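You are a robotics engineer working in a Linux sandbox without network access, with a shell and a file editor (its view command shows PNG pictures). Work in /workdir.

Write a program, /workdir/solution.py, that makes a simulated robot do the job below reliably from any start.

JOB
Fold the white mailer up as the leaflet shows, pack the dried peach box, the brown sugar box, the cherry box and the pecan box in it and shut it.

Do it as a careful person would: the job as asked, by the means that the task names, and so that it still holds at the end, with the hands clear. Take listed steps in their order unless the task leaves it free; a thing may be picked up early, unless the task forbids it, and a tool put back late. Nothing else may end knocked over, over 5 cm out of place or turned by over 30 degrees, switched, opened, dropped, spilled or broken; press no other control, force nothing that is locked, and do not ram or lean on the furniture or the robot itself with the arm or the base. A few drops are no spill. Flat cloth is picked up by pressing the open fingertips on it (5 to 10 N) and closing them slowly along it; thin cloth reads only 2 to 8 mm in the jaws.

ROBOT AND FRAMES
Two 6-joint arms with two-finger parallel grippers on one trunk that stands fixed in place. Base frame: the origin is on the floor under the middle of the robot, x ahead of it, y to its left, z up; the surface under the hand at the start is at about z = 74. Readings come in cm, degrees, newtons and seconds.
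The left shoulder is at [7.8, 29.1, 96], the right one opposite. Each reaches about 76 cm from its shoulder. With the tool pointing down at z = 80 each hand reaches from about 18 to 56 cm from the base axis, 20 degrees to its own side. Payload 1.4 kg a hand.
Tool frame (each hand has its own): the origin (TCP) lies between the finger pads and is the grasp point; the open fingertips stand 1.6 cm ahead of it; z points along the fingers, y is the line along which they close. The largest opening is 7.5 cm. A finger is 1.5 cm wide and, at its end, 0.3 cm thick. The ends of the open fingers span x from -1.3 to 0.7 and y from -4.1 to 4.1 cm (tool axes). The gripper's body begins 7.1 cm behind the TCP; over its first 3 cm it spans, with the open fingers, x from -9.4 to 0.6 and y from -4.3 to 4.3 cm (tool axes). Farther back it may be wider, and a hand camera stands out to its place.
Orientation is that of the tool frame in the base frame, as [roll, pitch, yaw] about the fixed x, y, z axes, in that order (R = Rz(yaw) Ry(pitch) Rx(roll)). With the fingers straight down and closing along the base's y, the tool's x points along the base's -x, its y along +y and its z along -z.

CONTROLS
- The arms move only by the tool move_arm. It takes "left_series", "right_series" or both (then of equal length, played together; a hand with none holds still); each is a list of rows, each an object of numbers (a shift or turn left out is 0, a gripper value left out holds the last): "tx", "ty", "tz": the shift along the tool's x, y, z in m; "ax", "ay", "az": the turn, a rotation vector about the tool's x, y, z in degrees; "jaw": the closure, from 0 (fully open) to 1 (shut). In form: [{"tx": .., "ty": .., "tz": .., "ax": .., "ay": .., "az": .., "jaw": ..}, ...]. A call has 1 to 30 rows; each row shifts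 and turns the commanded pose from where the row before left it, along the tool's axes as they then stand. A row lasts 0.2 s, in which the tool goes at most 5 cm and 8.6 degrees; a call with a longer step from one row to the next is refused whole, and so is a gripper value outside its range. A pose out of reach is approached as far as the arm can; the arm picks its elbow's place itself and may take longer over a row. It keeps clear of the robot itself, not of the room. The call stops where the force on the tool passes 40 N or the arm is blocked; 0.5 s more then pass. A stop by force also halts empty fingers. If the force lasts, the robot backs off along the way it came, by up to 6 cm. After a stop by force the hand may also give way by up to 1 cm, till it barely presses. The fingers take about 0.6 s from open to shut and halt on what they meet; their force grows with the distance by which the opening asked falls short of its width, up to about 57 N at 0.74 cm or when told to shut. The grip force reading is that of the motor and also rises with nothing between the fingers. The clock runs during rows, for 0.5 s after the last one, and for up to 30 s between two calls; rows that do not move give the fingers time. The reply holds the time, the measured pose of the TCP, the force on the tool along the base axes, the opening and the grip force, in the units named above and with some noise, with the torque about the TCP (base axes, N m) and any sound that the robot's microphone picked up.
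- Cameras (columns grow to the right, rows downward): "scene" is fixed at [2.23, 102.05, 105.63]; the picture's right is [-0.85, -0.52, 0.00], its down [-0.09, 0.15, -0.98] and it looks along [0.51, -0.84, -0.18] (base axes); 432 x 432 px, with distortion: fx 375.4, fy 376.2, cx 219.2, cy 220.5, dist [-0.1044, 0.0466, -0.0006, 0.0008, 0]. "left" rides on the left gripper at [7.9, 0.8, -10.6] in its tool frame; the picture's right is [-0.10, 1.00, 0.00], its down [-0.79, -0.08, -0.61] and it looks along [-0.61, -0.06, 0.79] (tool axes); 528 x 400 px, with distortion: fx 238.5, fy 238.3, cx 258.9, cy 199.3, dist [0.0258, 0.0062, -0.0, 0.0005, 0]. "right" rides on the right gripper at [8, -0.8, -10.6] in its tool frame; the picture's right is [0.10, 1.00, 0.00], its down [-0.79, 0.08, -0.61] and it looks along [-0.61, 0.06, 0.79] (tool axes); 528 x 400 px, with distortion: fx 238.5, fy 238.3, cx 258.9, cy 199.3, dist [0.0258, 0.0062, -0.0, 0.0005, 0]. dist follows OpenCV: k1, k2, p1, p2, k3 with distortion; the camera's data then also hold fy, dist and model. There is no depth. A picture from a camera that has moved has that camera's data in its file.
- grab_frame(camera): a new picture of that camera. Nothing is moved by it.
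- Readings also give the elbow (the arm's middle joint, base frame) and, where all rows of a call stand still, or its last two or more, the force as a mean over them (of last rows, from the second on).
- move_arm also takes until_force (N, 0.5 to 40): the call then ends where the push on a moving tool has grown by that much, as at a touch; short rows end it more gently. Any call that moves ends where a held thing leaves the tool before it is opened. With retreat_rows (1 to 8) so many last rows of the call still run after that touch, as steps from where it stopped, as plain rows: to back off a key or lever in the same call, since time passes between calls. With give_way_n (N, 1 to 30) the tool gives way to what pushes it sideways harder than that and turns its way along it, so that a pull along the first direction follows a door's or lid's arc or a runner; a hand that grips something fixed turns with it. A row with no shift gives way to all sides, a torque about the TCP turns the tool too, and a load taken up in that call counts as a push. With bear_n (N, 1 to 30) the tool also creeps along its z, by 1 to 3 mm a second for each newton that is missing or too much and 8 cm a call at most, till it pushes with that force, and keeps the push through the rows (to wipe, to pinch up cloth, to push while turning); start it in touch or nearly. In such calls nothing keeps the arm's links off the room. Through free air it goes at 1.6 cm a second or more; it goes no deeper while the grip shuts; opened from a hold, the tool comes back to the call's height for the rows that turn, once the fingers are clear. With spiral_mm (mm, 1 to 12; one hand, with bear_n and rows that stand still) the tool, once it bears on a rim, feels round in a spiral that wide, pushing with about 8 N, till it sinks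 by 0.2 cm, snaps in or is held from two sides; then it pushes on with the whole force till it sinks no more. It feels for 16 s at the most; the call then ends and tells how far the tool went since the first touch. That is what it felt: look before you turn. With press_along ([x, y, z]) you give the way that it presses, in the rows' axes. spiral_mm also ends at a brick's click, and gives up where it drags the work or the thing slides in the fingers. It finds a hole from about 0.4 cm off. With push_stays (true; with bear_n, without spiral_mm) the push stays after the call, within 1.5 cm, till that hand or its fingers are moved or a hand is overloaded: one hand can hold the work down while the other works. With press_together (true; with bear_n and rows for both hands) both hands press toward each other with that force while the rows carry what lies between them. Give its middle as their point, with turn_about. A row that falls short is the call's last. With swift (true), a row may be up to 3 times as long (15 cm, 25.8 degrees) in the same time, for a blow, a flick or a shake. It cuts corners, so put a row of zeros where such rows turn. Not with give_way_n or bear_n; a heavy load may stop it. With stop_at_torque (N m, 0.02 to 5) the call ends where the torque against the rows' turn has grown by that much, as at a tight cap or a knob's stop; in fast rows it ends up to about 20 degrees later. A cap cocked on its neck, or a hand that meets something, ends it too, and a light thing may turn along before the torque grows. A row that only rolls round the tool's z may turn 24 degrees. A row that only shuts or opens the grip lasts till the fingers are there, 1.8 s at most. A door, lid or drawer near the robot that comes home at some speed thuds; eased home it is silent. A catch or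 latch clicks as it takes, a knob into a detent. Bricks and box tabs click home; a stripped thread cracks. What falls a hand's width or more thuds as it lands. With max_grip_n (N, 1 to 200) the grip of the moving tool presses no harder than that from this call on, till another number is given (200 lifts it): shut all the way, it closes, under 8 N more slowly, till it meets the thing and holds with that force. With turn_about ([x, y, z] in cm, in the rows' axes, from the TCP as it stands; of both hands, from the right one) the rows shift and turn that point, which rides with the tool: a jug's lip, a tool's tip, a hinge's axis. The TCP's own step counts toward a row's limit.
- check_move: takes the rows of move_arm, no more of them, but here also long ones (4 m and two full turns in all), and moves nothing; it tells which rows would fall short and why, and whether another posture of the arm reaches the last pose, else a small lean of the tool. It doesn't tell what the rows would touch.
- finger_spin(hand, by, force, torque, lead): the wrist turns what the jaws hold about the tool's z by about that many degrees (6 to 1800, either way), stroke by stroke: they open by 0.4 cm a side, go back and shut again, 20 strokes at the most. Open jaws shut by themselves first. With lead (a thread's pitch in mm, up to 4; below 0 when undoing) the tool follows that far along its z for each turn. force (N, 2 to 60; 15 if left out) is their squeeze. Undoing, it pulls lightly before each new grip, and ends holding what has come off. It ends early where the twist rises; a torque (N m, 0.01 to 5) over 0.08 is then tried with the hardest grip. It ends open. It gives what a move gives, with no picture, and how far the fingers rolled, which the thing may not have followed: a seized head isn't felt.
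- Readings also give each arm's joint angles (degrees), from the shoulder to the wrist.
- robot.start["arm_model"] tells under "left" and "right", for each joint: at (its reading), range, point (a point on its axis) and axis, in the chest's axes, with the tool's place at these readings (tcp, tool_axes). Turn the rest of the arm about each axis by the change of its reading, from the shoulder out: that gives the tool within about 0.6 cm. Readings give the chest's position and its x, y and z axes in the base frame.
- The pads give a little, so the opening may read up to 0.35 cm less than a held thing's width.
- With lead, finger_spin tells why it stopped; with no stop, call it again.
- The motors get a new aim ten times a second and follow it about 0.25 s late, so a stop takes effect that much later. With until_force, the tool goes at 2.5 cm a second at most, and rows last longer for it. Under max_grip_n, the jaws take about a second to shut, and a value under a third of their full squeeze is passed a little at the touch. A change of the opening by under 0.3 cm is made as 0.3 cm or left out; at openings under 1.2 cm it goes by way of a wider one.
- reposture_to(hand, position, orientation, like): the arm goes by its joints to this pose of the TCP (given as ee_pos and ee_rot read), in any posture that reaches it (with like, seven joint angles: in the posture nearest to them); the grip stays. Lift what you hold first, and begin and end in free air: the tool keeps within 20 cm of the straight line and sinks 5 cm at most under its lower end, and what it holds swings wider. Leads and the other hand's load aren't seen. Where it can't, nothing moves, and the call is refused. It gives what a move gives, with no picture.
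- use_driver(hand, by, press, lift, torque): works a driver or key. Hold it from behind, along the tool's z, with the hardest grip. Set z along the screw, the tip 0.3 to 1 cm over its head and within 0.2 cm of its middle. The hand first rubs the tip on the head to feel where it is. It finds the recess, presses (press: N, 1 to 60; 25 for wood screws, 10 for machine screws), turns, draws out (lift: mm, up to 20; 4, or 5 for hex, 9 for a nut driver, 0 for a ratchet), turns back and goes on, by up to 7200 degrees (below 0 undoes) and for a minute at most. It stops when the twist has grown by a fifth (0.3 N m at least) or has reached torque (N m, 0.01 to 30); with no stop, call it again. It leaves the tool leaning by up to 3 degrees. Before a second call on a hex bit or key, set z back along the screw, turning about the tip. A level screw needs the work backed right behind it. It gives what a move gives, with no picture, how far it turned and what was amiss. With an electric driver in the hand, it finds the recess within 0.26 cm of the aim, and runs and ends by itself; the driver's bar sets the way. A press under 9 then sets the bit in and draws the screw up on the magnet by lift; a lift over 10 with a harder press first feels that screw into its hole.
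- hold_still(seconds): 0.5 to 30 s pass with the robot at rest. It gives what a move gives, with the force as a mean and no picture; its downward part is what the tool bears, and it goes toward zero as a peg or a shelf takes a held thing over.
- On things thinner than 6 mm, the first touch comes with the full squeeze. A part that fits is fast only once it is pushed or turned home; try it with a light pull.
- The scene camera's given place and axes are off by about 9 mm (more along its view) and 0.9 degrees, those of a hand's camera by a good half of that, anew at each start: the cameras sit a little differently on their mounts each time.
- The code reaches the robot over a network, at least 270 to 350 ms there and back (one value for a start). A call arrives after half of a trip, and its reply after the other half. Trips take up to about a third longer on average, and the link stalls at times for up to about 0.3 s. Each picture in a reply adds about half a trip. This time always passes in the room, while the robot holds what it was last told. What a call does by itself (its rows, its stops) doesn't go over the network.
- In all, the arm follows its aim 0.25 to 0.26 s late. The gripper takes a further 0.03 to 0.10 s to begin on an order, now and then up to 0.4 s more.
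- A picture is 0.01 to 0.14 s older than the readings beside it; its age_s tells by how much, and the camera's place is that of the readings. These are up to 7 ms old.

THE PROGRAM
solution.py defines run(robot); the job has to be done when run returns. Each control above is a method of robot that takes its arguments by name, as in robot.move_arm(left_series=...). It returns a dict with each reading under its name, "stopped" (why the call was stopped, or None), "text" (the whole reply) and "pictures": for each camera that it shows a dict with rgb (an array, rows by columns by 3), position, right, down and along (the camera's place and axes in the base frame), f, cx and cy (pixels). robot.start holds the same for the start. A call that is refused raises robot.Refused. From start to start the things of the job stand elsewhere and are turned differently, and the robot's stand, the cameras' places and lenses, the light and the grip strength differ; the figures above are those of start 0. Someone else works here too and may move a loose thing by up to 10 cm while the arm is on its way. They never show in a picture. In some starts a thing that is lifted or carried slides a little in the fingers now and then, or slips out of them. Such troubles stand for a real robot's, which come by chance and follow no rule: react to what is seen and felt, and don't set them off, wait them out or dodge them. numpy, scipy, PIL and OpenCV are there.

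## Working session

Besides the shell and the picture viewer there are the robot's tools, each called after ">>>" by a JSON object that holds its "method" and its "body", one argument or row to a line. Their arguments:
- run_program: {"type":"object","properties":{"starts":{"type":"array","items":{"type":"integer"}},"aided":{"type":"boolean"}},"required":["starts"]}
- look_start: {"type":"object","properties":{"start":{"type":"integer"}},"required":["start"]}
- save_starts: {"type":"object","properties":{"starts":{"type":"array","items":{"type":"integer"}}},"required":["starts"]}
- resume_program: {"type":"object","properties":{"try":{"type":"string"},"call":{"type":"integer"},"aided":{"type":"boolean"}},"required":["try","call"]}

Start 0 reads:
t: 0.0
left_ee_pos: [28.92, 16.65, 98.78]
left_ee_rot: [-179.3, -0.1, 179.9]
left_wrist_force: [1.3, 0.7, -0.3]
left_wrist_torque: [-0.01, 0.0, 0.0]
left_width: 7.5
left_gripper_force: 0.0
left_joint angles: [25.7, 6.8, 0.0, 95.7, 77.4, 89.3, 25.6]
left_elbow: [10.6, 27.78, 122.19]
right_ee_pos: [31.37, -10.59, 95.08]
right_ee_rot: [179.4, -0.3, -179.5]
right_wrist_force: [0.2, 0.1, 0.2]
right_wrist_torque: [0.0, 0.01, 0.02]
right_width: 7.5
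right_gripper_force: 0.1
right_joint angles: [32.8, 18.5, 0.0, 89.7, 71.7, 89.3, 32.3]
right_elbow: [14.7, -24.4, 120.98]
chest position: [-0.01, -0.0, 95.99]
chest axes: [[1.0, 0.0, 0.0], [0.0, 1.0, 0.0], [0.0, 0.0, 1.0]]
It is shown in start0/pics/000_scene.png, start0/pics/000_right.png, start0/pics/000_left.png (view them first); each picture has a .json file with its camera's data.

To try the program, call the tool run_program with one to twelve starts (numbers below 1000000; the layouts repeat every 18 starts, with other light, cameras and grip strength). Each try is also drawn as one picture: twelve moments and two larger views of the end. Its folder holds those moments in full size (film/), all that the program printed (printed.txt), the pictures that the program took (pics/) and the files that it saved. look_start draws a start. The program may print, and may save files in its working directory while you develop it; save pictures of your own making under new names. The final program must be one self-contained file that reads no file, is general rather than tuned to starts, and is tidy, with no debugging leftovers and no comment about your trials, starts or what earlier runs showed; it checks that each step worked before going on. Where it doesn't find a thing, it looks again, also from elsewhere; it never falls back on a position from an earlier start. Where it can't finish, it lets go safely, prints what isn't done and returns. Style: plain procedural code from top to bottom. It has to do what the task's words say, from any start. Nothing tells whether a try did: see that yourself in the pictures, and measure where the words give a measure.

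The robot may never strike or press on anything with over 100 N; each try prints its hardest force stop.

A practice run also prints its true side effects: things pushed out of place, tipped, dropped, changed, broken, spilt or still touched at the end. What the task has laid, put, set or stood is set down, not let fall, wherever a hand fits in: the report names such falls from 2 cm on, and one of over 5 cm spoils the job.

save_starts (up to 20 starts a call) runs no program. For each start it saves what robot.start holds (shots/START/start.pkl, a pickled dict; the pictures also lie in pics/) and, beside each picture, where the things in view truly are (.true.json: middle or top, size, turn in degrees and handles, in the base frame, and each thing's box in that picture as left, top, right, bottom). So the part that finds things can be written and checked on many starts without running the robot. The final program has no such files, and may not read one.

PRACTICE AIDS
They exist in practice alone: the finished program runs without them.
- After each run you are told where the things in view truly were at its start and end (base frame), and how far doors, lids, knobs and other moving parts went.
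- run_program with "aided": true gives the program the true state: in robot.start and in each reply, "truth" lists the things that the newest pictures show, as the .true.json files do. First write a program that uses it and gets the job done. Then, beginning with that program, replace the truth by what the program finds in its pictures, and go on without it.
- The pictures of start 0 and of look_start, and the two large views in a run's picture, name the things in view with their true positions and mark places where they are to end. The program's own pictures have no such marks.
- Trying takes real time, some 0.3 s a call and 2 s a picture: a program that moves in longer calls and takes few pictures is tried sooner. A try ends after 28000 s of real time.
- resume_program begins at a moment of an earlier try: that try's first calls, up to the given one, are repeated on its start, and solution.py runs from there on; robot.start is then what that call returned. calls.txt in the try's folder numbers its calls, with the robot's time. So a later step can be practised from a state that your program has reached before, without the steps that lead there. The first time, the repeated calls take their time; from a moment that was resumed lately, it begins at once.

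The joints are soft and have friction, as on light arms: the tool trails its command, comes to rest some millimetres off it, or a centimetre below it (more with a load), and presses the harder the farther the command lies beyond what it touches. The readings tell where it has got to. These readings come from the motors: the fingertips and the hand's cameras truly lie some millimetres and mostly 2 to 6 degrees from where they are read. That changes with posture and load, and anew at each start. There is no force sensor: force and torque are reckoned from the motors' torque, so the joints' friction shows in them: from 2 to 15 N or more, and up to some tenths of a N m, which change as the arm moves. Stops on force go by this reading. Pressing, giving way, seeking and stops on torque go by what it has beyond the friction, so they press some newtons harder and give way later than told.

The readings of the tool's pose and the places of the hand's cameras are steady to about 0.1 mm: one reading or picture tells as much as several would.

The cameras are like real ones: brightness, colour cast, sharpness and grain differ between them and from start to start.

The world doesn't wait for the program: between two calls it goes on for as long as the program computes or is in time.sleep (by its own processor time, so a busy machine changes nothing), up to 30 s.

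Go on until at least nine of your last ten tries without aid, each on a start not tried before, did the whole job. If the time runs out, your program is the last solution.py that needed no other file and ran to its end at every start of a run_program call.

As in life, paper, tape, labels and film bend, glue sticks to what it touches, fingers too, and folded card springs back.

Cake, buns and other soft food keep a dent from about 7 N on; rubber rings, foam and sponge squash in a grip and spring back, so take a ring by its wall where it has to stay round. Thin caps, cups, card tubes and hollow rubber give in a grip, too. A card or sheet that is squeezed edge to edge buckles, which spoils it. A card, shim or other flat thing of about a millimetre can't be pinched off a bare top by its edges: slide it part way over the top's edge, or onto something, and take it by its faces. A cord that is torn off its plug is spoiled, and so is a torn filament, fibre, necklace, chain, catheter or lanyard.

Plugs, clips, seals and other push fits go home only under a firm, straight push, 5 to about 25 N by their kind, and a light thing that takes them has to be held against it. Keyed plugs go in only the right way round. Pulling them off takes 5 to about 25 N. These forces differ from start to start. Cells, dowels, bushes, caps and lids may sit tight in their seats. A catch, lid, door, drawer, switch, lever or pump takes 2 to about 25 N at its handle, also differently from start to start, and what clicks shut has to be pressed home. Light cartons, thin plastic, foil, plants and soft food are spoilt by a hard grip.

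```bash
cd /workdir; ls -laR . | head -50; cat start0/pics/*.json; nproc; free -g
```

```text
.:
total 16
drwxr-xr-x  4 agent agent 4096 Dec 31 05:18 .
drwxr-xr-x 22 root  root  4096 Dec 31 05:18 ..
drwxr-xr-x  2 agent agent 4096 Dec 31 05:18 pics
drwxr-xr-x  3 agent agent 4096 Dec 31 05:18 start0

./pics:
total 8
drwxr-xr-x 2 agent agent 4096 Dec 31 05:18 .
drwxr-xr-x 4 agent agent 4096 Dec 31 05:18 ..

./start0:
total 12
drwxr-xr-x 3 agent agent 4096 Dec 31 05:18 .
drwxr-xr-x 4 agent agent 4096 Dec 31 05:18 ..
drwxr-xr-x 2 agent agent 4096 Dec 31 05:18 pics

./start0/pics:
total 828
drwxr-xr-x 2 agent agent   4096 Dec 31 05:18 .
drwxr-xr-x 3 agent agent   4096 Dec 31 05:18 ..
-rw-r--r-- 1 agent agent    273 Jan  1  1970 000_left.json
-rw-r--r-- 1 agent agent 268901 Jan  1  1970 000_left.png
-rw-r--r-- 1 agent agent    270 Jan  1  1970 000_right.json
-rw-r--r-- 1 agent agent 275261 Jan  1  1970 000_right.png
-rw-r--r-- 1 agent agent    276 Jan  1  1970 000_scene.json
-rw-r--r-- 1 agent agent 276698 Jan  1  1970 000_scene.png
{"position": [20.92, 17.59, 109.37], "right": [0.1006, 0.9948, -0.0116], "down": [0.7874, -0.0725, 0.6121], "along": [0.6081, -0.0707, -0.7907], "f": 238.5, "cx": 258.9, "cy": 199.3, "fy": 238.3, "dist": [0.0258, 0.0062, -0.0, 0.0005, 0], "model": "radial", "age_s": 0.052}{"position": [23.48, -11.54, 105.76], "right": [-0.105, 0.9944, 0.0119], "down": [0.789, 0.0759, 0.6097], "along": [0.6054, 0.0734, -0.7925], "f": 238.5, "cx": 258.9, "cy": 199.3, "fy": 238.3, "dist": [0.0258, 0.0062, -0.0, 0.0005, 0], "model": "radial", "age_s": 0.027}{"position": [2.23, 102.05, 105.63], "right": [-0.8549, -0.5189, 0.0], "down": [-0.0927, 0.1527, -0.9839], "along": [0.5105, -0.8411, -0.1786], "f": 375.4, "cx": 219.2, "cy": 220.5, "fy": 376.2, "dist": [-0.1044, 0.0466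, -0.0006, 0.0008, 0], "model": "radial", "age_s": 0.106}2
               total        used        free      shared  buff/cache   available
Mem:               3           0           3           0           0           3
Swap:              0           0           0
```

View /workdir/start0/pics/000_scene.png

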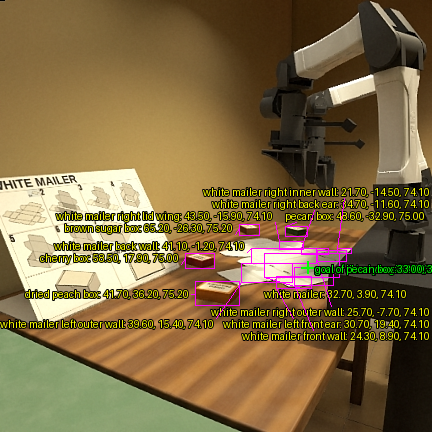

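View /workdir/start0/pics/000_right.png

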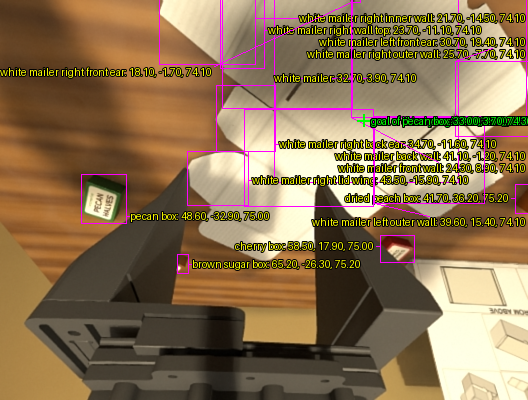

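View /workdir/start0/pics/000_left.png

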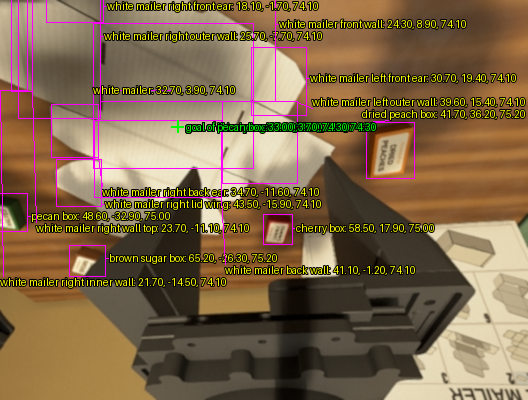

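>>> {"method": "save_starts", "body": {
  "starts": [0,1,2,3,4,5,6,7,8,9,10,11,12,13,14,15,16,17]
}}

```text
shots/0: start.pkl, pics/000_scene.true.json, pics/000_right.true.json, pics/000_left.true.json
shots/1: start.pkl, pics/000_scene.true.json, pics/000_right.true.json, pics/000_left.true.json
shots/2: start.pkl, pics/000_scene.true.json, pics/000_right.true.json, pics/000_left.true.json
shots/3: start.pkl, pics/000_scene.true.json, pics/000_right.true.json, pics/000_left.true.json
shots/4: start.pkl, pics/000_scene.true.json, pics/000_right.true.json, pics/000_left.true.json
shots/5: start.pkl, pics/000_scene.true.json, pics/000_right.true.json, pics/000_left.true.json
shots/6: start.pkl, pics/000_scene.true.json, pics/000_right.true.json, pics/000_left.true.json
shots/7: start.pkl, pics/000_scene.true.json, pics/000_right.true.json, pics/000_left.true.json
shots/8: start.pkl, pics/000_scene.true.json, pics/000_right.true.json, pics/000_left.true.json
shots/9: start.pkl, pics/000_scene.true.json, pics/000_right.true.json, pics/000_left.true.json
shots/10: start.pkl, pics/000_scene.true.json, pics/000_right.true.json, pics/000_left.true.json
shots/11: start.pkl, pics/000_scene.true.json, pics/000_right.true.json, pics/000_left.true.json
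shots/12: start.pkl, pics/000_scene.true.json, pics/000_right.true.json, pics/000_left.true.json
shots/13: start.pkl, pics/000_scene.true.json, pics/000_right.true.json, pics/000_left.true.json
shots/14: start.pkl, pics/000_scene.true.json, pics/000_right.true.json, pics/000_left.true.json
shots/15: start.pkl, pics/000_scene.true.json, pics/000_right.true.json, pics/000_left.true.json
shots/16: start.pkl, pics/000_scene.true.json, pics/000_right.true.json, pics/000_left.true.json
shots/17: start.pkl, pics/000_scene.true.json, pics/000_right.true.json, pics/000_left.true.json
```

```bash
cd /workdir; ls -la shots/0 shots/0/pics; cat shots/0/pics/000_scene.true.json; echo; python3 -c "
import pickle
d=pickle.load(open('shots/0/start.pkl','rb'))
for k,v in d.items():
    if k!='pictures': print(k, repr(v))
for k,v in d['pictures'].items():
    print(k,{a:(b if a!='rgb' else b.shape) for a,b in v.items()})
"; python3 -V; pip list 2>/dev/null
```

```text
shots/0:
total 1804
drwxr-xr-x  3 agent agent    4096 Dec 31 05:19 .
drwxr-xr-x 20 agent agent    4096 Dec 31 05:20 ..
drwxr-xr-x  2 agent agent    4096 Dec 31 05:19 pics
-rw-r--r--  1 agent agent 1832006 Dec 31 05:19 start.pkl

shots/0/pics:
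total 784
drwxr-xr-x 2 agent agent   4096 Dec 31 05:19 .
drwxr-xr-x 3 agent agent   4096 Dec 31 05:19 ..
-rw-r--r-- 1 agent agent    273 Jan  1  1970 000_left.json
-rw-r--r-- 1 agent agent 242551 Jan  1  1970 000_left.png
-rw-r--r-- 1 agent agent   3223 Jan  1  1970 000_left.true.json
-rw-r--r-- 1 agent agent    270 Jan  1  1970 000_right.json
-rw-r--r-- 1 agent agent 252351 Jan  1  1970 000_right.png
-rw-r--r-- 1 agent agent   3230 Jan  1  1970 000_right.true.json
-rw-r--r-- 1 agent agent    276 Jan  1  1970 000_scene.json
-rw-r--r-- 1 agent agent 267311 Jan  1  1970 000_scene.png
-rw-r--r-- 1 agent agent   3184 Jan  1  1970 000_scene.true.json
{"time_s": 0.0, "things": [{"name": "white mailer", "centre": [32.7, 3.9, 74.1], "size": [19.6, 12.3, 0.3], "yaw": -121.0, "tilt": 0, "foot_top_z": [74.0, 74.3], "box": [264, 253, 339, 277]}, {"name": "dried peach box", "centre": [41.7, 36.2, 75.2], "size": [8.0, 5.2, 2.4], "yaw": 7.0, "tilt": 0, "foot_top_z": [74.0, 76.4], "box": [195, 281, 239, 305]}, {"name": "white mailer inside", "top": [33.0, 3.7, 74.3], "size": [15.2, 9.6], "yaw": -121.0}, {"name": "brown sugar box", "centre": [65.2, -26.3, 75.2], "size": [8.0, 5.2, 2.4], "yaw": 140.0, "tilt": 0, "foot_top_z": [74.0, 76.4], "box": [239, 224, 259, 235]}, {"name": "cherry box", "centre": [58.5, 17.9, 75.0], "size": [6.8, 4.6, 2.1], "yaw": 167.0, "tilt": 0, "foot_top_z": [74.0, 76.1], "box": [185, 253, 214, 268]}, {"name": "pecan box", "centre": [48.6, -32.9, 75.0], "size": [6.8, 4.6, 2.1], "yaw": 155.0, "tilt": 0, "foot_top_z": [74.0, 76.1], "box": [285, 226, 307, 236]}, {"name": "white mailer right back ear", "centre": [34.7, -11.6, 74.1], "handles": [[33.2, -13.3, 74.1]], "moves": "turns", "axis": [-0.86, 0.51, 0.0], "pivot": [36.3, -9.3, 74.1], "now": 0.0, "shut_open": [90.0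, 0.0], "box": [301, 248, 328, 254]}, {"name": "white mailer right outer wall", "centre": [25.7, -7.7, 74.1], "moves": "turns", "axis": [-0.86, 0.51, 0.0], "pivot": [27.6, -4.6, 74.1], "now": -0.0, "shut_open": [90.0, 0.0], "box": [317, 250, 346, 261]}, {"name": "white mailer right wall top", "centre": [23.7, -11.1, 74.1], "moves": "turns", "axis": [-0.86, 0.51, 0.0], "pivot": [23.9, -10.8, 74.1], "now": 0.0, "shut_open": [90.0, 0.0]}, {"name": "white mailer right inner wall", "centre": [21.7, -14.5, 74.1], "handles": [[20.2, -16.9, 74.1]], "moves": "turns", "axis": [-0.86, 0.51, 0.0], "pivot": [23.5, -11.4, 74.1], "now": 0.0, "shut_open": [90.0, 0.0], "box": [337, 248, 351, 253]}, {"name": "white mailer right lid wing", "centre": [43.5, -15.9, 74.1], "handles": [[43.0, -19.0, 74.1]], "moves": "turns", "axis": [-0.86, 0.51, 0.0], "pivot": [44.7, -13.5, 74.1], "now": 0.0, "shut_open": [90.0, 0.0], "box": [279, 241, 303, 249]}, {"name": "white mailer left front ear", "centre": [30.7, 19.4, 74.1], "handles": [[32.1, 21.0, 74.1]], "moves": "turns", "axis": [0.86, -0.51, 0.0], "pivot": [29.1, 17.1, 74.1], "now": -0.0, "shut_open": [90.0, 0.0], "box": [276, 276, 311, 288]}, {"name": "white mailer back wall", "centre": [41.1, -1.2, 74.1], "moves": "turns", "axis": [-0.51, -0.86, 0.0], "pivot": [37.9, 0.7, 74.1], "now": -0.0, "shut_open": [90.0, 0.0], "box": [251, 248, 316, 263]}, {"name": "white mailer front wall", "centre": [24.3, 8.9, 74.1], "moves": "turns", "axis": [0.51, 0.86, 0.0], "pivot": [27.4, 7.0, 74.1], "now": 0.0, "shut_open": [90.0, 0.0], "box": [294, 267, 333, 285]}, {"name": "white mailer right front ear", "centre": [18.1, -1.7, 74.1], "handles": [[17.3, -3.8, 74.1]], "moves": "turns", "axis": [-0.86, 0.51, 0.0], "pivot": [19.3, 0.8, 74.1], "now": -0.0, "shut_open":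 [90.0, 0.0]}, {"name": "white mailer left outer wall", "centre": [39.6, 15.4, 74.1], "moves": "turns", "axis": [0.86, -0.51, 0.0], "pivot": [37.7, 12.3, 74.1], "now": 0.0, "shut_open": [90.0, 0.0], "box": [241, 263, 292, 282]}]}
stopped None
text 't: 0.0\nleft_ee_pos: [28.92, 16.65, 98.78]\nleft_ee_rot: [-179.3, -0.1, 179.9]\nleft_wrist_force: [1.3, 0.7, -0.3]\nleft_wrist_torque: [-0.01, 0.0, 0.0]\nleft_width: 7.5\nleft_gripper_force: 0.0\nleft_joint angles: [25.7, 6.8, 0.0, 95.7, 77.4, 89.3, 25.6]\nleft_elbow: [10.6, 27.78, 122.19]\nright_ee_pos: [31.37, -10.59, 95.08]\nright_ee_rot: [179.4, -0.3, -179.5]\nright_wrist_force: [0.2, 0.1, 0.2]\nright_wrist_torque: [0.0, 0.01, 0.02]\nright_width: 7.5\nright_gripper_force: 0.1\nright_joint angles: [32.8, 18.5, 0.0, 89.7, 71.7, 89.3, 32.3]\nright_elbow: [14.7, -24.4, 120.98]\nchest position: [-0.01, -0.0, 95.99]\nchest axes: [[1.0, 0.0, 0.0], [0.0, 1.0, 0.0], [0.0, 0.0, 1.0]]'
t 0.0
left_ee_pos [28.92, 16.65, 98.78]
left_ee_rot [-179.3, -0.1, 179.9]
left_wrist_force [1.3, 0.7, -0.3]
left_wrist_torque [-0.01, 0.0, 0.0]
left_width 7.5
left_gripper_force 0.0
left_joint angles [25.7, 6.8, 0.0, 95.7, 77.4, 89.3, 25.6]
left_elbow [10.6, 27.78, 122.19]
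right_ee_pos [31.37, -10.59, 95.08]
right_ee_rot [179.4, -0.3, -179.5]
right_wrist_force [0.2, 0.1, 0.2]
right_wrist_torque [0.0, 0.01, 0.02]
right_width 7.5
right_gripper_force 0.1
right_joint angles [32.8, 18.5, 0.0, 89.7, 71.7, 89.3, 32.3]
right_elbow [14.7, -24.4, 120.98]
chest position [-0.01, -0.0, 95.99]
chest axes [[1.0, 0.0, 0.0], [0.0, 1.0, 0.0], [0.0, 0.0, 1.0]]
arm_model {'left': {'at': [25.67, 6.75, 0.0, 95.68, 77.39, 89.33, 25.6], 'range': [[-148.0, 173.0], [-88.0, 118.0], [0.0, 0.0], [2.0, 175.0], [-88.0, 88.0], [2.0, 178.0], [-118.0, 118.0]], 'point': [[6.0, 30.0, -4.09], [7.8, 29.13, 0.0], [7.8, 29.13, 0.0], [10.6, 27.79, 26.22], [33.33, 16.86, 26.8], [36.91, 15.14, 19.42], [33.34, 16.81, 15.87]], 'axis': [[0.0, 0.0, -1.0], [0.4332, 0.9013, 0.0], [0.0, 0.0, 0.0], [0.4332, 0.9013, 0.0], [0.4332, 0.9013, 0.0], [0.9013, -0.4332, 0.0032], [0.0022, 0.012, 0.9999]], 'slides': [False, False, False, False, False, False, False], 'tcp': [28.91, 16.66, 2.79], 'tool_axes': [[-1.0, 0.0013, 0.0022], [0.0013, 0.9999, -0.012], [-0.0022, -0.012, -0.9999]]}, 'right': {'at': [32.82, 18.49, 0.0, 89.68, 71.73, 89.3, 32.3], 'range': [[-148.0, 173.0], [-88.0, 118.0], [0.0, 0.0], [2.0, 175.0], [-88.0, 88.0], [2.0, 178.0], [-118.0, 118.0]], 'point': [[6.0, -30.0, -4.09], [7.68, -28.91, 0.0], [7.68, -28.91, 0.0], [14.71, -24.38, 25.04], [35.85, -10.74, 23.1], [39.18, -8.6, 15.71], [35.84, -10.7, 12.17]], 'axis': [[0.0, 0.0, 1.0], [-0.5421, 0.8403, 0.0], [0.0, 0.0, 0.0], [-0.5421, 0.8403, 0.0], [-0.5421, 0.8403, 0.0], [-0.8403, -0.5421, -0.0019], [-0.0051, 0.0113, -0.9999]], 'slides': [False, False, False, False, False, False, False], 'tcp': [31.38, -10.59, -0.91], 'tool_axes': [[-0.9999, -0.0092, 0.005], [-0.0092, 0.9999, 0.0113], [-0.0051, 0.0113, -0.9999]]}}
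scene {'position': array([  2.23, 102.05, 105.63]), 'right': array([-0.8549, -0.5189,  0.    ]), 'down': array([-0.0927,  0.1527, -0.9839]), 'along': array([ 0.5105, -0.8411, -0.1786]), 'f': 375.4, 'cx': 219.2, 'cy': 220.5, 'fy': 376.2, 'dist': array([-0.1044,  0.0466, -0.0006,  0.0008,  0.    ]), 'model': 'radial', 'age_s': 0.106, 'rgb': (432, 432, 3)}
right {'position': array([ 23.48, -11.54, 105.76]), 'right': array([-0.105 ,  0.9944,  0.0119]), 'down': array([0.789 , 0.0759, 0.6097]), 'along': array([ 0.6054,  0.0734, -0.7925]), 'f': 238.5, 'cx': 258.9, 'cy': 199.3, 'fy': 238.3, 'dist': array([ 0.0258,  0.0062, -0.    ,  0.0005,  0.    ]), 'model': 'radial', 'age_s': 0.027, 'rgb': (400, 528, 3)}
left {'position': array([ 20.92,  17.59, 109.37]), 'right': array([ 0.1006,  0.9948, -0.0116]), 'down': array([ 0.7874, -0.0725,  0.6121]), 'along': array([ 0.6081, -0.0707, -0.7907]), 'f': 238.5, 'cx': 258.9, 'cy': 199.3, 'fy': 238.3, 'dist': array([ 0.0258,  0.0062, -0.    ,  0.0005,  0.    ]), 'model': 'radial', 'age_s': 0.052, 'rgb': (400, 528, 3)}
Python 3.13.15
```

View /workdir/shots/0/pics/000_scene.png

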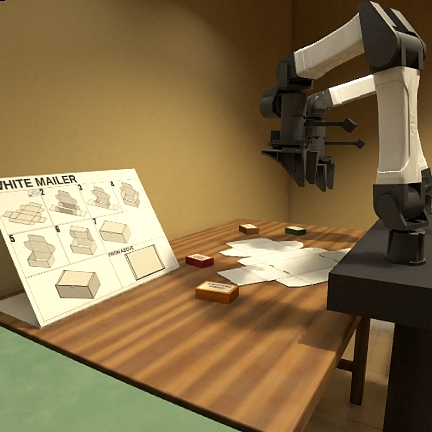

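```bash
cd /workdir; mkdir -p v; cat > mont.py <<'E'
import cv2,sys,numpy as np
def mont(files,cols,out,scale=1.0,rot=False):
    ims=[cv2.imread(f) if isinstance(f,str) else f for f in files]
    if rot: ims=[cv2.rotate(i,cv2.ROTATE_180) for i in ims]
    ims=[cv2.resize(i,None,fx=scale,fy=scale,interpolation=cv2.INTER_AREA if scale<1 else cv2.INTER_CUBIC) for i in ims]
    h=max(i.shape[0] for i in ims);w=max(i.shape[1] for i in ims)
    rows=(len(ims)+cols-1)//cols
    M=np.zeros((rows*h,cols*w,3),np.uint8)
    for k,i in enumerate(ims):
        M[k//cols*h:k//cols*h+i.shape[0],k%cols*w:k%cols*w+i.shape[1]]=i
    cv2.imwrite(out,M)
if __name__=='__main__':
    mont(sys.argv[4:],int(sys.argv[2]),sys.argv[1],float(sys.argv[3]))
E
python3 mont.py v/s1.png 3 1 shots/{0,1,2,3,4,5,6,7,8}/pics/000_scene.png
python3 mont.py v/s2.png 3 1 shots/{9,10,11,12,13,14,15,16,17}/pics/000_scene.png
python3 - <<'E'
import json
for s in range(18):
    T={}
    for c in ['scene','left','right']:
        for t in json.load(open(f'shots/{s}/pics/000_{c}.true.json'))['things']: T[t['name']]=t
    print(s)
    for n,t in T.items():
        if 'moves' not in t: print('   ',n,t.get('centre',t.get('top')),t['size'],t['yaw'])
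E
```

```text
0
    white mailer [32.7, 3.9, 74.1] [19.6, 12.3, 0.3] -121.0
    dried peach box [41.7, 36.2, 75.2] [8.0, 5.2, 2.4] 7.0
    white mailer inside [33.0, 3.7, 74.3] [15.2, 9.6] -121.0
    brown sugar box [65.2, -26.3, 75.2] [8.0, 5.2, 2.4] 140.0
    cherry box [58.5, 17.9, 75.0] [6.8, 4.6, 2.1] 167.0
    pecan box [48.6, -32.9, 75.0] [6.8, 4.6, 2.1] 155.0
1
    white mailer [33.1, -0.4, 74.1] [19.6, 12.3, 0.3] -111.0
    dried peach box [51.2, 32.6, 75.2] [8.0, 5.2, 2.4] -70.0
    white mailer inside [33.5, -0.5, 74.3] [15.2, 9.6] -111.0
    brown sugar box [29.3, -29.9, 75.2] [8.0, 5.2, 2.4] 107.0
    cherry box [31.5, 33.0, 75.0] [6.8, 4.6, 2.1] -136.0
    pecan box [46.8, -31.1, 75.0] [6.8, 4.6, 2.1] 48.0
2
    white mailer [39.0, 1.5, 74.1] [19.6, 12.3, 0.3] -98.0
    dried peach box [56.1, 38.4, 75.2] [8.0, 5.2, 2.4] -106.0
    white mailer inside [39.4, 1.5, 74.3] [15.2, 9.6] -98.0
    brown sugar box [49.1, -33.2, 75.2] [8.0, 5.2, 2.4] 78.0
    cherry box [35.1, 34.0, 75.0] [6.8, 4.6, 2.1] 117.0
    pecan box [29.1, -28.4, 75.0] [6.8, 4.6, 2.1] 1.0
3
    white mailer [41.4, 12.7, 74.1] [19.6, 12.3, 0.3] -93.0
    dried peach box [43.8, 47.1, 75.2] [8.0, 5.2, 2.4] -127.0
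    white mailer inside [41.8, 12.7, 74.3] [15.2, 9.6] -93.0
    brown sugar box [59.0, -24.7, 75.2] [8.0, 5.2, 2.4] -115.0
    cherry box [56.9, 33.0, 75.0] [6.8, 4.6, 2.1] 15.0
    pecan box [48.6, -16.8, 75.0] [6.8, 4.6, 2.1] -150.0
4
    white mailer [35.0, 4.6, 74.1] [19.6, 12.3, 0.3] -104.0
    dried peach box [52.9, 28.7, 75.2] [8.0, 5.2, 2.4] 97.0
    white mailer inside [35.4, 4.5, 74.3] [15.2, 9.6] -104.0
    brown sugar box [48.5, -17.5, 75.2] [8.0, 5.2, 2.4] -8.0
    cherry box [50.8, 41.7, 75.0] [6.8, 4.6, 2.1] 81.0
    pecan box [63.8, -20.7, 75.0] [6.8, 4.6, 2.1] 120.0
5
    white mailer [39.6, -4.9, 74.1] [19.6, 12.3, 0.3] -103.0
    dried peach box [57.0, 34.0, 75.2] [8.0, 5.2, 2.4] 83.0
    white mailer inside [40.0, -5.0, 74.3] [15.2, 9.6] -103.0
    brown sugar box [52.3, -26.9, 75.2] [8.0, 5.2, 2.4] 175.0
    cherry box [50.6, 23.7, 75.0] [6.8, 4.6, 2.1] 6.0
    pecan box [33.8, -37.4, 75.0] [6.8, 4.6, 2.1] -101.0
6
    white mailer [34.9, 3.4, 74.1] [19.6, 12.3, 0.3] -72.0
    dried peach box [46.0, 46.1, 75.2] [8.0, 5.2, 2.4] 73.0
    white mailer inside [35.3, 3.6, 74.3] [15.2, 9.6] -72.0
    brown sugar box [49.0, -23.8, 75.2] [8.0, 5.2, 2.4] -106.0
    cherry box [35.4, 35.2, 75.0] [6.8, 4.6, 2.1] -123.0
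    pecan box [68.8, -11.3, 75.0] [6.8, 4.6, 2.1] -26.0
7
    white mailer [29.0, -5.1, 74.1] [19.6, 12.3, 0.3] -77.0
    dried peach box [38.4, 25.6, 75.2] [8.0, 5.2, 2.4] -87.0
    white mailer inside [29.4, -5.0, 74.3] [15.2, 9.6] -77.0
    brown sugar box [38.9, -36.4, 75.2] [8.0, 5.2, 2.4] 67.0
    cherry box [55.5, 19.8, 75.0] [6.8, 4.6, 2.1] -116.0
    pecan box [53.0, -33.4, 75.0] [6.8, 4.6, 2.1] 111.0
8
    white mailer [32.7, 4.1, 74.1] [19.6, 12.3, 0.3] -80.0
    dried peach box [43.3, 41.8, 75.2] [8.0, 5.2, 2.4] -15.0
    white mailer inside [33.1, 4.2, 74.3] [15.2, 9.6] -80.0
    brown sugar box [66.2, -23.3, 75.2] [8.0, 5.2, 2.4] -114.0
    cherry box [50.4, 32.1, 75.0] [6.8, 4.6, 2.1] 45.0
    pecan box [53.8, -26.2, 75.0] [6.8, 4.6, 2.1] 8.0
9
    white mailer [32.7, -8.9, 74.1] [19.6, 12.3, 0.3] -96.0
    dried peach box [49.9, 15.7, 75.2] [8.0, 5.2, 2.4] -158.0
    white mailer inside [33.1, -9.0, 74.3] [15.2, 9.6] -96.0
    brown sugar box [58.2, -31.2, 75.2] [8.0, 5.2, 2.4] -18.0
    cherry box [38.1, 25.1, 75.0] [6.8, 4.6, 2.1] 136.0
    pecan box [53.8, -42.3, 75.0] [6.8, 4.6, 2.1] -35.0
10
    white mailer [31.8, 10.4, 74.1] [19.6, 12.3, 0.3] -90.0
    dried peach box [43.3, 41.5, 75.2] [8.0, 5.2, 2.4] -77.0
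    white mailer inside [32.2, 10.4, 74.3] [15.2, 9.6] -90.0
    brown sugar box [41.1, -27.2, 75.2] [8.0, 5.2, 2.4] 154.0
    cherry box [52.4, 31.4, 75.0] [6.8, 4.6, 2.1] 131.0
    pecan box [45.3, -17.7, 75.0] [6.8, 4.6, 2.1] -161.0
11
    white mailer [37.9, -6.5, 74.1] [19.6, 12.3, 0.3] -96.0
    dried peach box [35.8, 30.9, 75.2] [8.0, 5.2, 2.4] 167.0
    white mailer inside [38.3, -6.5, 74.3] [15.2, 9.6] -96.0
    brown sugar box [53.1, -36.9, 75.2] [8.0, 5.2, 2.4] -61.0
    cherry box [50.0, 30.1, 75.0] [6.8, 4.6, 2.1] -112.0
    pecan box [53.4, -27.7, 75.0] [6.8, 4.6, 2.1] -7.0
12
    white mailer [28.5, -0.4, 74.1] [19.6, 12.3, 0.3] -83.0
    dried peach box [40.9, 26.1, 75.2] [8.0, 5.2, 2.4] -95.0
    white mailer inside [28.9, -0.3, 74.3] [15.2, 9.6] -83.0
    brown sugar box [57.8, -30.4, 75.2] [8.0, 5.2, 2.4] 121.0
    cherry box [48.6, 24.5, 75.0] [6.8, 4.6, 2.1] -95.0
    pecan box [48.3, -19.5, 75.0] [6.8, 4.6, 2.1] 106.0
    screw band [36.5, 78.1, 74.8] [5.8, 5.8, 1.7] -90.0
    jam jar [45.4, 78.0, 77.3] [5.8, 5.8, 6.6] -95.0
13
    white mailer [36.2, 9.8, 74.1] [19.6, 12.3, 0.3] -94.0
    dried peach box [45.8, 40.7, 75.2] [8.0, 5.2, 2.4] 174.0
    white mailer inside [36.6, 9.8, 74.3] [15.2, 9.6] -94.0
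    brown sugar box [47.0, -27.4, 75.2] [8.0, 5.2, 2.4] 78.0
    cherry box [55.0, 30.3, 75.0] [6.8, 4.6, 2.1] -29.0
    pecan box [68.8, -14.5, 75.0] [6.8, 4.6, 2.1] 10.0
14
    white mailer [26.9, 5.1, 74.1] [19.6, 12.3, 0.3] -94.0
    dried peach box [36.9, 40.5, 75.2] [8.0, 5.2, 2.4] 111.0
    white mailer inside [27.3, 5.1, 74.3] [15.2, 9.6] -94.0
    brown sugar box [49.3, -42.6, 75.2] [8.0, 5.2, 2.4] 169.0
    cherry box [48.5, 40.4, 75.0] [6.8, 4.6, 2.1] 4.0
    pecan box [48.1, -20.8, 75.0] [6.8, 4.6, 2.1] -94.0
15
    white mailer [27.2, 4.2, 74.1] [19.6, 12.3, 0.3] -75.0
    dried peach box [43.4, 36.2, 75.2] [8.0, 5.2, 2.4] 34.0
    white mailer inside [27.6, 4.3, 74.3] [15.2, 9.6] -75.0
    brown sugar box [64.0, -14.3, 75.2] [8.0, 5.2, 2.4] 101.0
    cherry box [53.9, 28.2, 75.0] [6.8, 4.6, 2.1] 144.0
    pecan box [45.7, -24.2, 75.0] [6.8, 4.6, 2.1] -177.0
16
    white mailer [35.7, 11.7, 74.1] [19.6, 12.3, 0.3] -88.0
    dried peach box [43.8, 44.9, 75.2] [8.0, 5.2, 2.4] -49.0
    white mailer inside [36.1, 11.7, 74.3] [15.2, 9.6] -88.0
    brown sugar box [55.9, -19.5, 75.2] [8.0, 5.2, 2.4] 166.0
    cherry box [53.7, 34.7, 75.0] [6.8, 4.6, 2.1] -99.0
    pecan box [44.4, -20.4, 75.0] [6.8, 4.6, 2.1] -107.0
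17
    white mailer [33.7, 5.8, 74.1] [19.6, 12.3, 0.3] -90.0
    dried peach box [43.2, 41.7, 75.2] [8.0, 5.2, 2.4] 36.0
    white mailer inside [34.1, 5.8, 74.3] [15.2, 9.6] -90.0
    brown sugar box [45.3, -39.0, 75.2] [8.0, 5.2, 2.4] 104.0
    cherry box [51.1, 27.8, 75.0] [6.8, 4.6, 2.1] -132.0
    pecan box [61.4, -20.5, 75.0] [6.8, 4.6, 2.1] 58.0
```

View /workdir/v/s1.png

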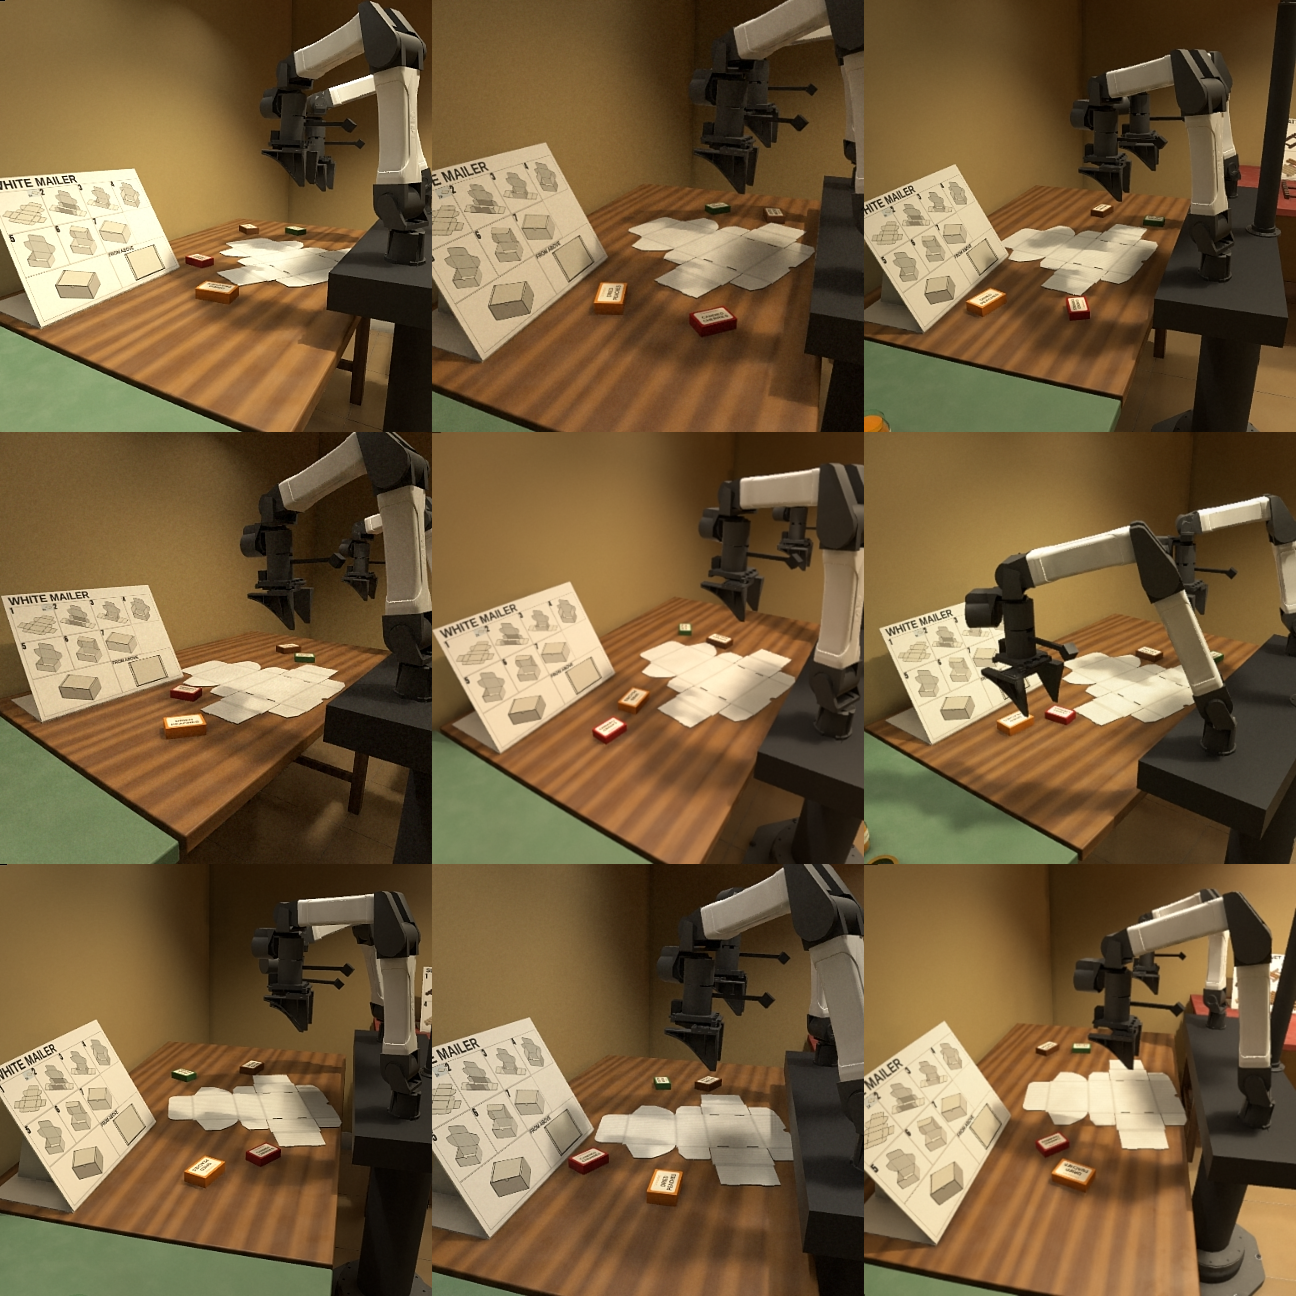

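View /workdir/v/s2.png

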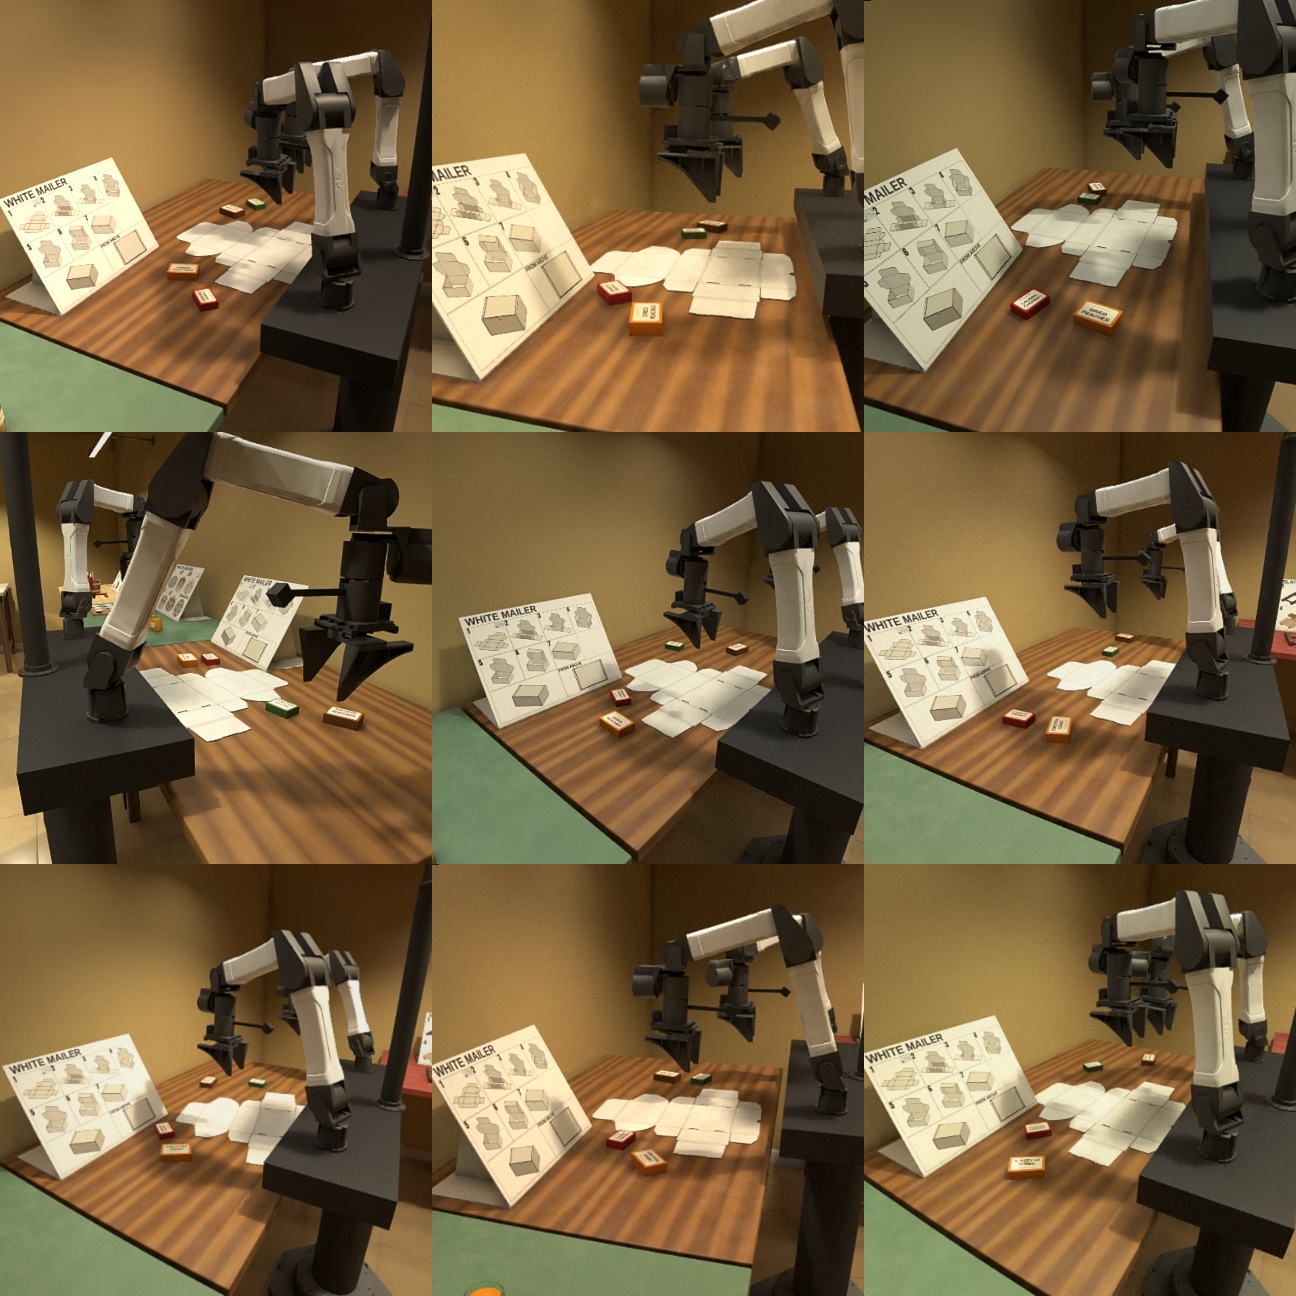

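```bash
cd /workdir; python3 - <<'E'
import json,numpy as np,collections,pickle
A=collections.defaultdict(list)
for s in range(18):
    T={}
    for c in ['scene','left','right']:
        for t in json.load(open(f'shots/{s}/pics/000_{c}.true.json'))['things']: T[t['name']]=t
    m=T['white mailer']; y=np.radians(m['yaw']+90); c=np.array(m['centre'])
    R=np.array([[np.cos(y),np.sin(y),0],[-np.sin(y),np.cos(y),0],[0,0,1]])
    for n,t in T.items():
        if 'moves' in t and 'mailer' in n:
            A[n].append(np.r_[R@(t['centre']-c),R@(t['pivot']-c),R@np.array(t['axis']),R@(np.array(t.get('handles',[c])[0])-c),t['shut_open'],t['now']])
    d=pickle.load(open(f'shots/{s}/start.pkl','rb'))
    print(s,d['left_ee_pos'],d['right_ee_pos'],d['pictures']['scene']['position'],d['pictures']['scene']['f'],d['pictures']['left']['f'],d['chest position'], [n for n in T if 'mailer' not in n and 'box' not in n])
    print('     ',[ (R@(T[n]['centre']-c)).round(0)[:2].tolist() for n in T if n.endswith('box')])
np.set_printoptions(precision=2,suppress=True,linewidth=200)
for n,v in sorted(A.items()): print(f'{n:32s}',len(v),np.mean(v,0))
E
python3 -c "
import importlib
for m in ['mujoco','matplotlib','torch','sklearn','skimage','numba','trimesh','cv2','scipy','numpy','PIL']:
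    try: print(m,importlib.import_module(m).__version__)
    except Exception as e: print(m,'no')
"; which gcc g++ cc
```

```text
0 [28.92, 16.65, 98.78] [31.37, -10.59, 95.08] [  2.23 102.05 105.63] 375.4 238.5 [-0.01, -0.0, 95.99] []
      [[-9.0, 32.0], [43.0, -9.0], [15.0, 25.0], [33.0, -23.0]]
1 [30.75, 13.31, 95.14] [29.83, -15.08, 99.85] [ 16.4   97.81 115.24] 426.6 238.5 [0.0, 0.0, 96.01] []
      [[5.0, 37.0], [7.0, -29.0], [-13.0, 31.0], [24.0, -24.0]]
2 [29.27, 16.03, 98.41] [25.95, -7.72, 100.23] [  3.33 123.29 130.27] 467.6 238.5 [0.01, -0.0, 96.02] []
      [[12.0, 39.0], [15.0, -33.0], [-8.0, 32.0], [-6.0, -31.0]]
3 [31.51, 23.23, 95.16] [36.79, -45.73, 95.16] [ -3.41  95.18 107.61] 358.0 238.5 [0.01, -0.02, 96.01] []
      [[1.0, 34.0], [20.0, -36.0], [14.0, 21.0], [9.0, -29.0]]
4 [28.81, 17.12, 101.34] [27.97, -43.08, 99.96] [  6.22  93.41 130.02] 372.0 238.5 [0.0, 0.01, 96.01] []
      [[12.0, 28.0], [18.0, -18.0], [6.0, 40.0], [34.0, -18.0]]
5 [34.12, 50.53, 95.25] [30.74, -12.88, 97.45] [-20.97 111.38 139.04] 495.2 238.5 [-0.0, -0.0, 96.01] []
      [[8.0, 42.0], [17.0, -19.0], [4.0, 30.0], [2.0, -33.0]]
6 [28.65, 17.06, 102.16] [32.03, -8.71, 95.15] [ 20.73 138.25 131.  ] 516.3 238.5 [0.01, -0.01, 96.0] []
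      [[24.0, 37.0], [5.0, -30.0], [10.0, 30.0], [28.0, -24.0]]
7 [32.57, 8.3, 95.1] [29.63, -15.2, 102.21] [ 24.08  90.23 115.53] 431.0 238.5 [0.01, 0.0, 96.0] []
      [[16.0, 28.0], [3.0, -33.0], [31.0, 18.0], [17.0, -33.0]]
8 [32.98, 21.96, 95.06] [28.17, -43.88, 94.87] [ 30.28 100.28 129.64] 368.3 238.5 [0.0, 0.01, 96.01] []
      [[17.0, 35.0], [28.0, -33.0], [22.0, 25.0], [16.0, -34.0]]
9 [26.6, 5.37, 97.84] [28.17, -17.66, 99.28] [-10.69 111.46 135.48] 474.1 238.5 [0.01, -0.01, 96.0] []
      [[15.0, 26.0], [28.0, -20.0], [2.0, 34.0], [24.0, -31.0]]
10 [34.01, 29.52, 95.08] [32.04, -8.34, 95.14] [ 25.71 107.25 107.16] 447.5 238.5 [0.0, -0.02, 96.01] []
      [[11.0, 31.0], [9.0, -38.0], [21.0, 21.0], [13.0, -28.0]]
11 [25.96, 7.88, 101.26] [35.56, -16.89, 95.15] [ 22.77  86.76 122.33] 375.1 238.5 [0.01, 0.0, 95.99] []
      [[-6.0, 37.0], [18.0, -29.0], [8.0, 38.0], [18.0, -19.0]]
12 [26.31, 46.18, 101.64] [32.49, -52.32, 95.28] [ -2.43 -91.74 114.22] 390.8 238.5 [-0.01, 0.0, 95.99] ['screw band', 'jam jar']
      [[16.0, 25.0], [25.0, -33.0], [23.0, 22.0], [17.0, -21.0]]
13 [34.17, 19.59, 95.04] [35.89, -46.92, 95.18] [ -7.74  87.94 122.2 ] 331.7 238.5 [0.01, 0.02, 96.0] []
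      [[7.0, 31.0], [13.0, -36.0], [17.0, 22.0], [34.0, -22.0]]
14 [32.47, 22.47, 100.51] [34.86, -48.66, 95.18] [  2.16  99.68 114.24] 328.1 238.5 [-0.0, 0.01, 95.98] []
      [[8.0, 36.0], [26.0, -46.0], [19.0, 37.0], [23.0, -24.0]]
15 [35.62, 17.27, 95.13] [35.14, -48.42, 95.04] [ -1.38  93.04 121.56] 315.0 238.5 [-0.0, -0.01, 96.01] []
      [[24.0, 27.0], [31.0, -27.0], [32.0, 16.0], [11.0, -32.0]]
16 [37.54, 31.68, 95.1] [27.0, -3.22, 95.1] [ 15.6  143.09 125.26] 516.3 238.5 [0.01, -0.0, 95.99] []
      [[9.0, 33.0], [19.0, -32.0], [19.0, 22.0], [8.0, -32.0]]
17 [30.68, 13.08, 100.71] [31.17, -11.51, 97.46] [  0.34  87.86 123.48] 337.5 238.5 [-0.01, -0.0, 96.02] []
      [[10.0, 36.0], [12.0, -45.0], [17.0, 22.0], [28.0, -26.0]]
white mailer back wall           11 [ 9.81 -0.01  0.01  6.15 -0.01  0.01  0.   -1.    0.    0.    0.    0.   90.    0.    0.  ]
white mailer front wall          14 [-9.78 -0.01  0.   -6.15 -0.01  0.   -0.    1.    0.    0.    0.    0.   90.    0.    0.  ]
white mailer left back ear       13 [ 9.68 12.27  0.01  9.88  9.5   0.01  1.   -0.    0.    9.27 14.45  0.01 90.    0.    0.  ]
white mailer left front ear      14 [-9.7  12.24  0.   -9.89  9.49  0.    1.    0.    0.   -9.3  14.43  0.   90.    0.    0.  ]
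white mailer left inner wall     14 [ 0.   21.42  0.01  0.01 17.83  0.01  1.    0.    0.   -0.01 24.25  0.01 90.    0.    0.  ]
white mailer left lid wing       5 [19.42 11.47  0.   19.27  8.72  0.    1.    0.    0.   20.64 14.33  0.   90.    0.    0.  ]
white mailer left outer wall     18 [-0.   13.5   0.01  0.    9.84  0.    1.    0.    0.    0.    0.    0.   90.    0.    0.  ]
white mailer left wall top       15 [-0.   17.51  0.01  0.02 17.13  0.01  1.    0.    0.    0.    0.    0.   90.    0.    0.  ]
white mailer lid                 4 [19.46  0.02  0.   13.45  0.02  0.    0.   -1.    0.    0.    0.    0.   90.    0.    0.  ]
white mailer right back ear      10 [  9.7  -12.24   0.     9.91  -9.48   0.    -1.    -0.     0.     9.3  -14.43   0.    90.     0.     0.  ]
white mailer right front ear     12 [ -9.65 -12.29   0.01  -9.87  -9.5    0.    -1.    -0.     0.    -9.25 -14.46   0.01  90.     0.     0.  ]
white mailer right inner wall    14 [  0.03 -21.41   0.01   0.02 -17.8    0.01  -1.    -0.     0.     0.02 -24.23   0.01  90.     0.     0.  ]
white mailer right lid wing      4 [ 19.49 -11.35   0.    19.31  -8.61   0.    -1.    -0.01   0.    20.7  -14.2    0.    90.     0.     0.  ]
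white mailer right outer wall    15 [ -0.01 -13.5    0.01  -0.    -9.82   0.    -1.    -0.     0.     0.     0.     0.    90.     0.     0.  ]
white mailer right wall top      12 [  0.02 -17.48   0.     0.02 -17.13   0.    -1.    -0.     0.     0.     0.     0.    90.     0.     0.  ]
white mailer tuck flap           2 [28.75  0.04  0.   25.45  0.05  0.    0.01 -1.    0.   31.25  0.05  0.   90.    0.    0.  ]
mujoco 3.10.0
matplotlib no
torch no
sklearn no
skimage no
numba no
trimesh no
cv2 4.12.0
scipy 1.16.1
numpy 2.3.5
PIL 12.3.0which: no gcc in (/usr/local/sbin:/usr/local/bin:/usr/sbin:/usr/bin:/sbin:/bin)
which: no g++ in (/usr/local/sbin:/usr/local/bin:/usr/sbin:/usr/bin:/sbin:/bin)
which: no cc in (/usr/local/sbin:/usr/local/bin:/usr/sbin:/usr/bin:/sbin:/bin)
```

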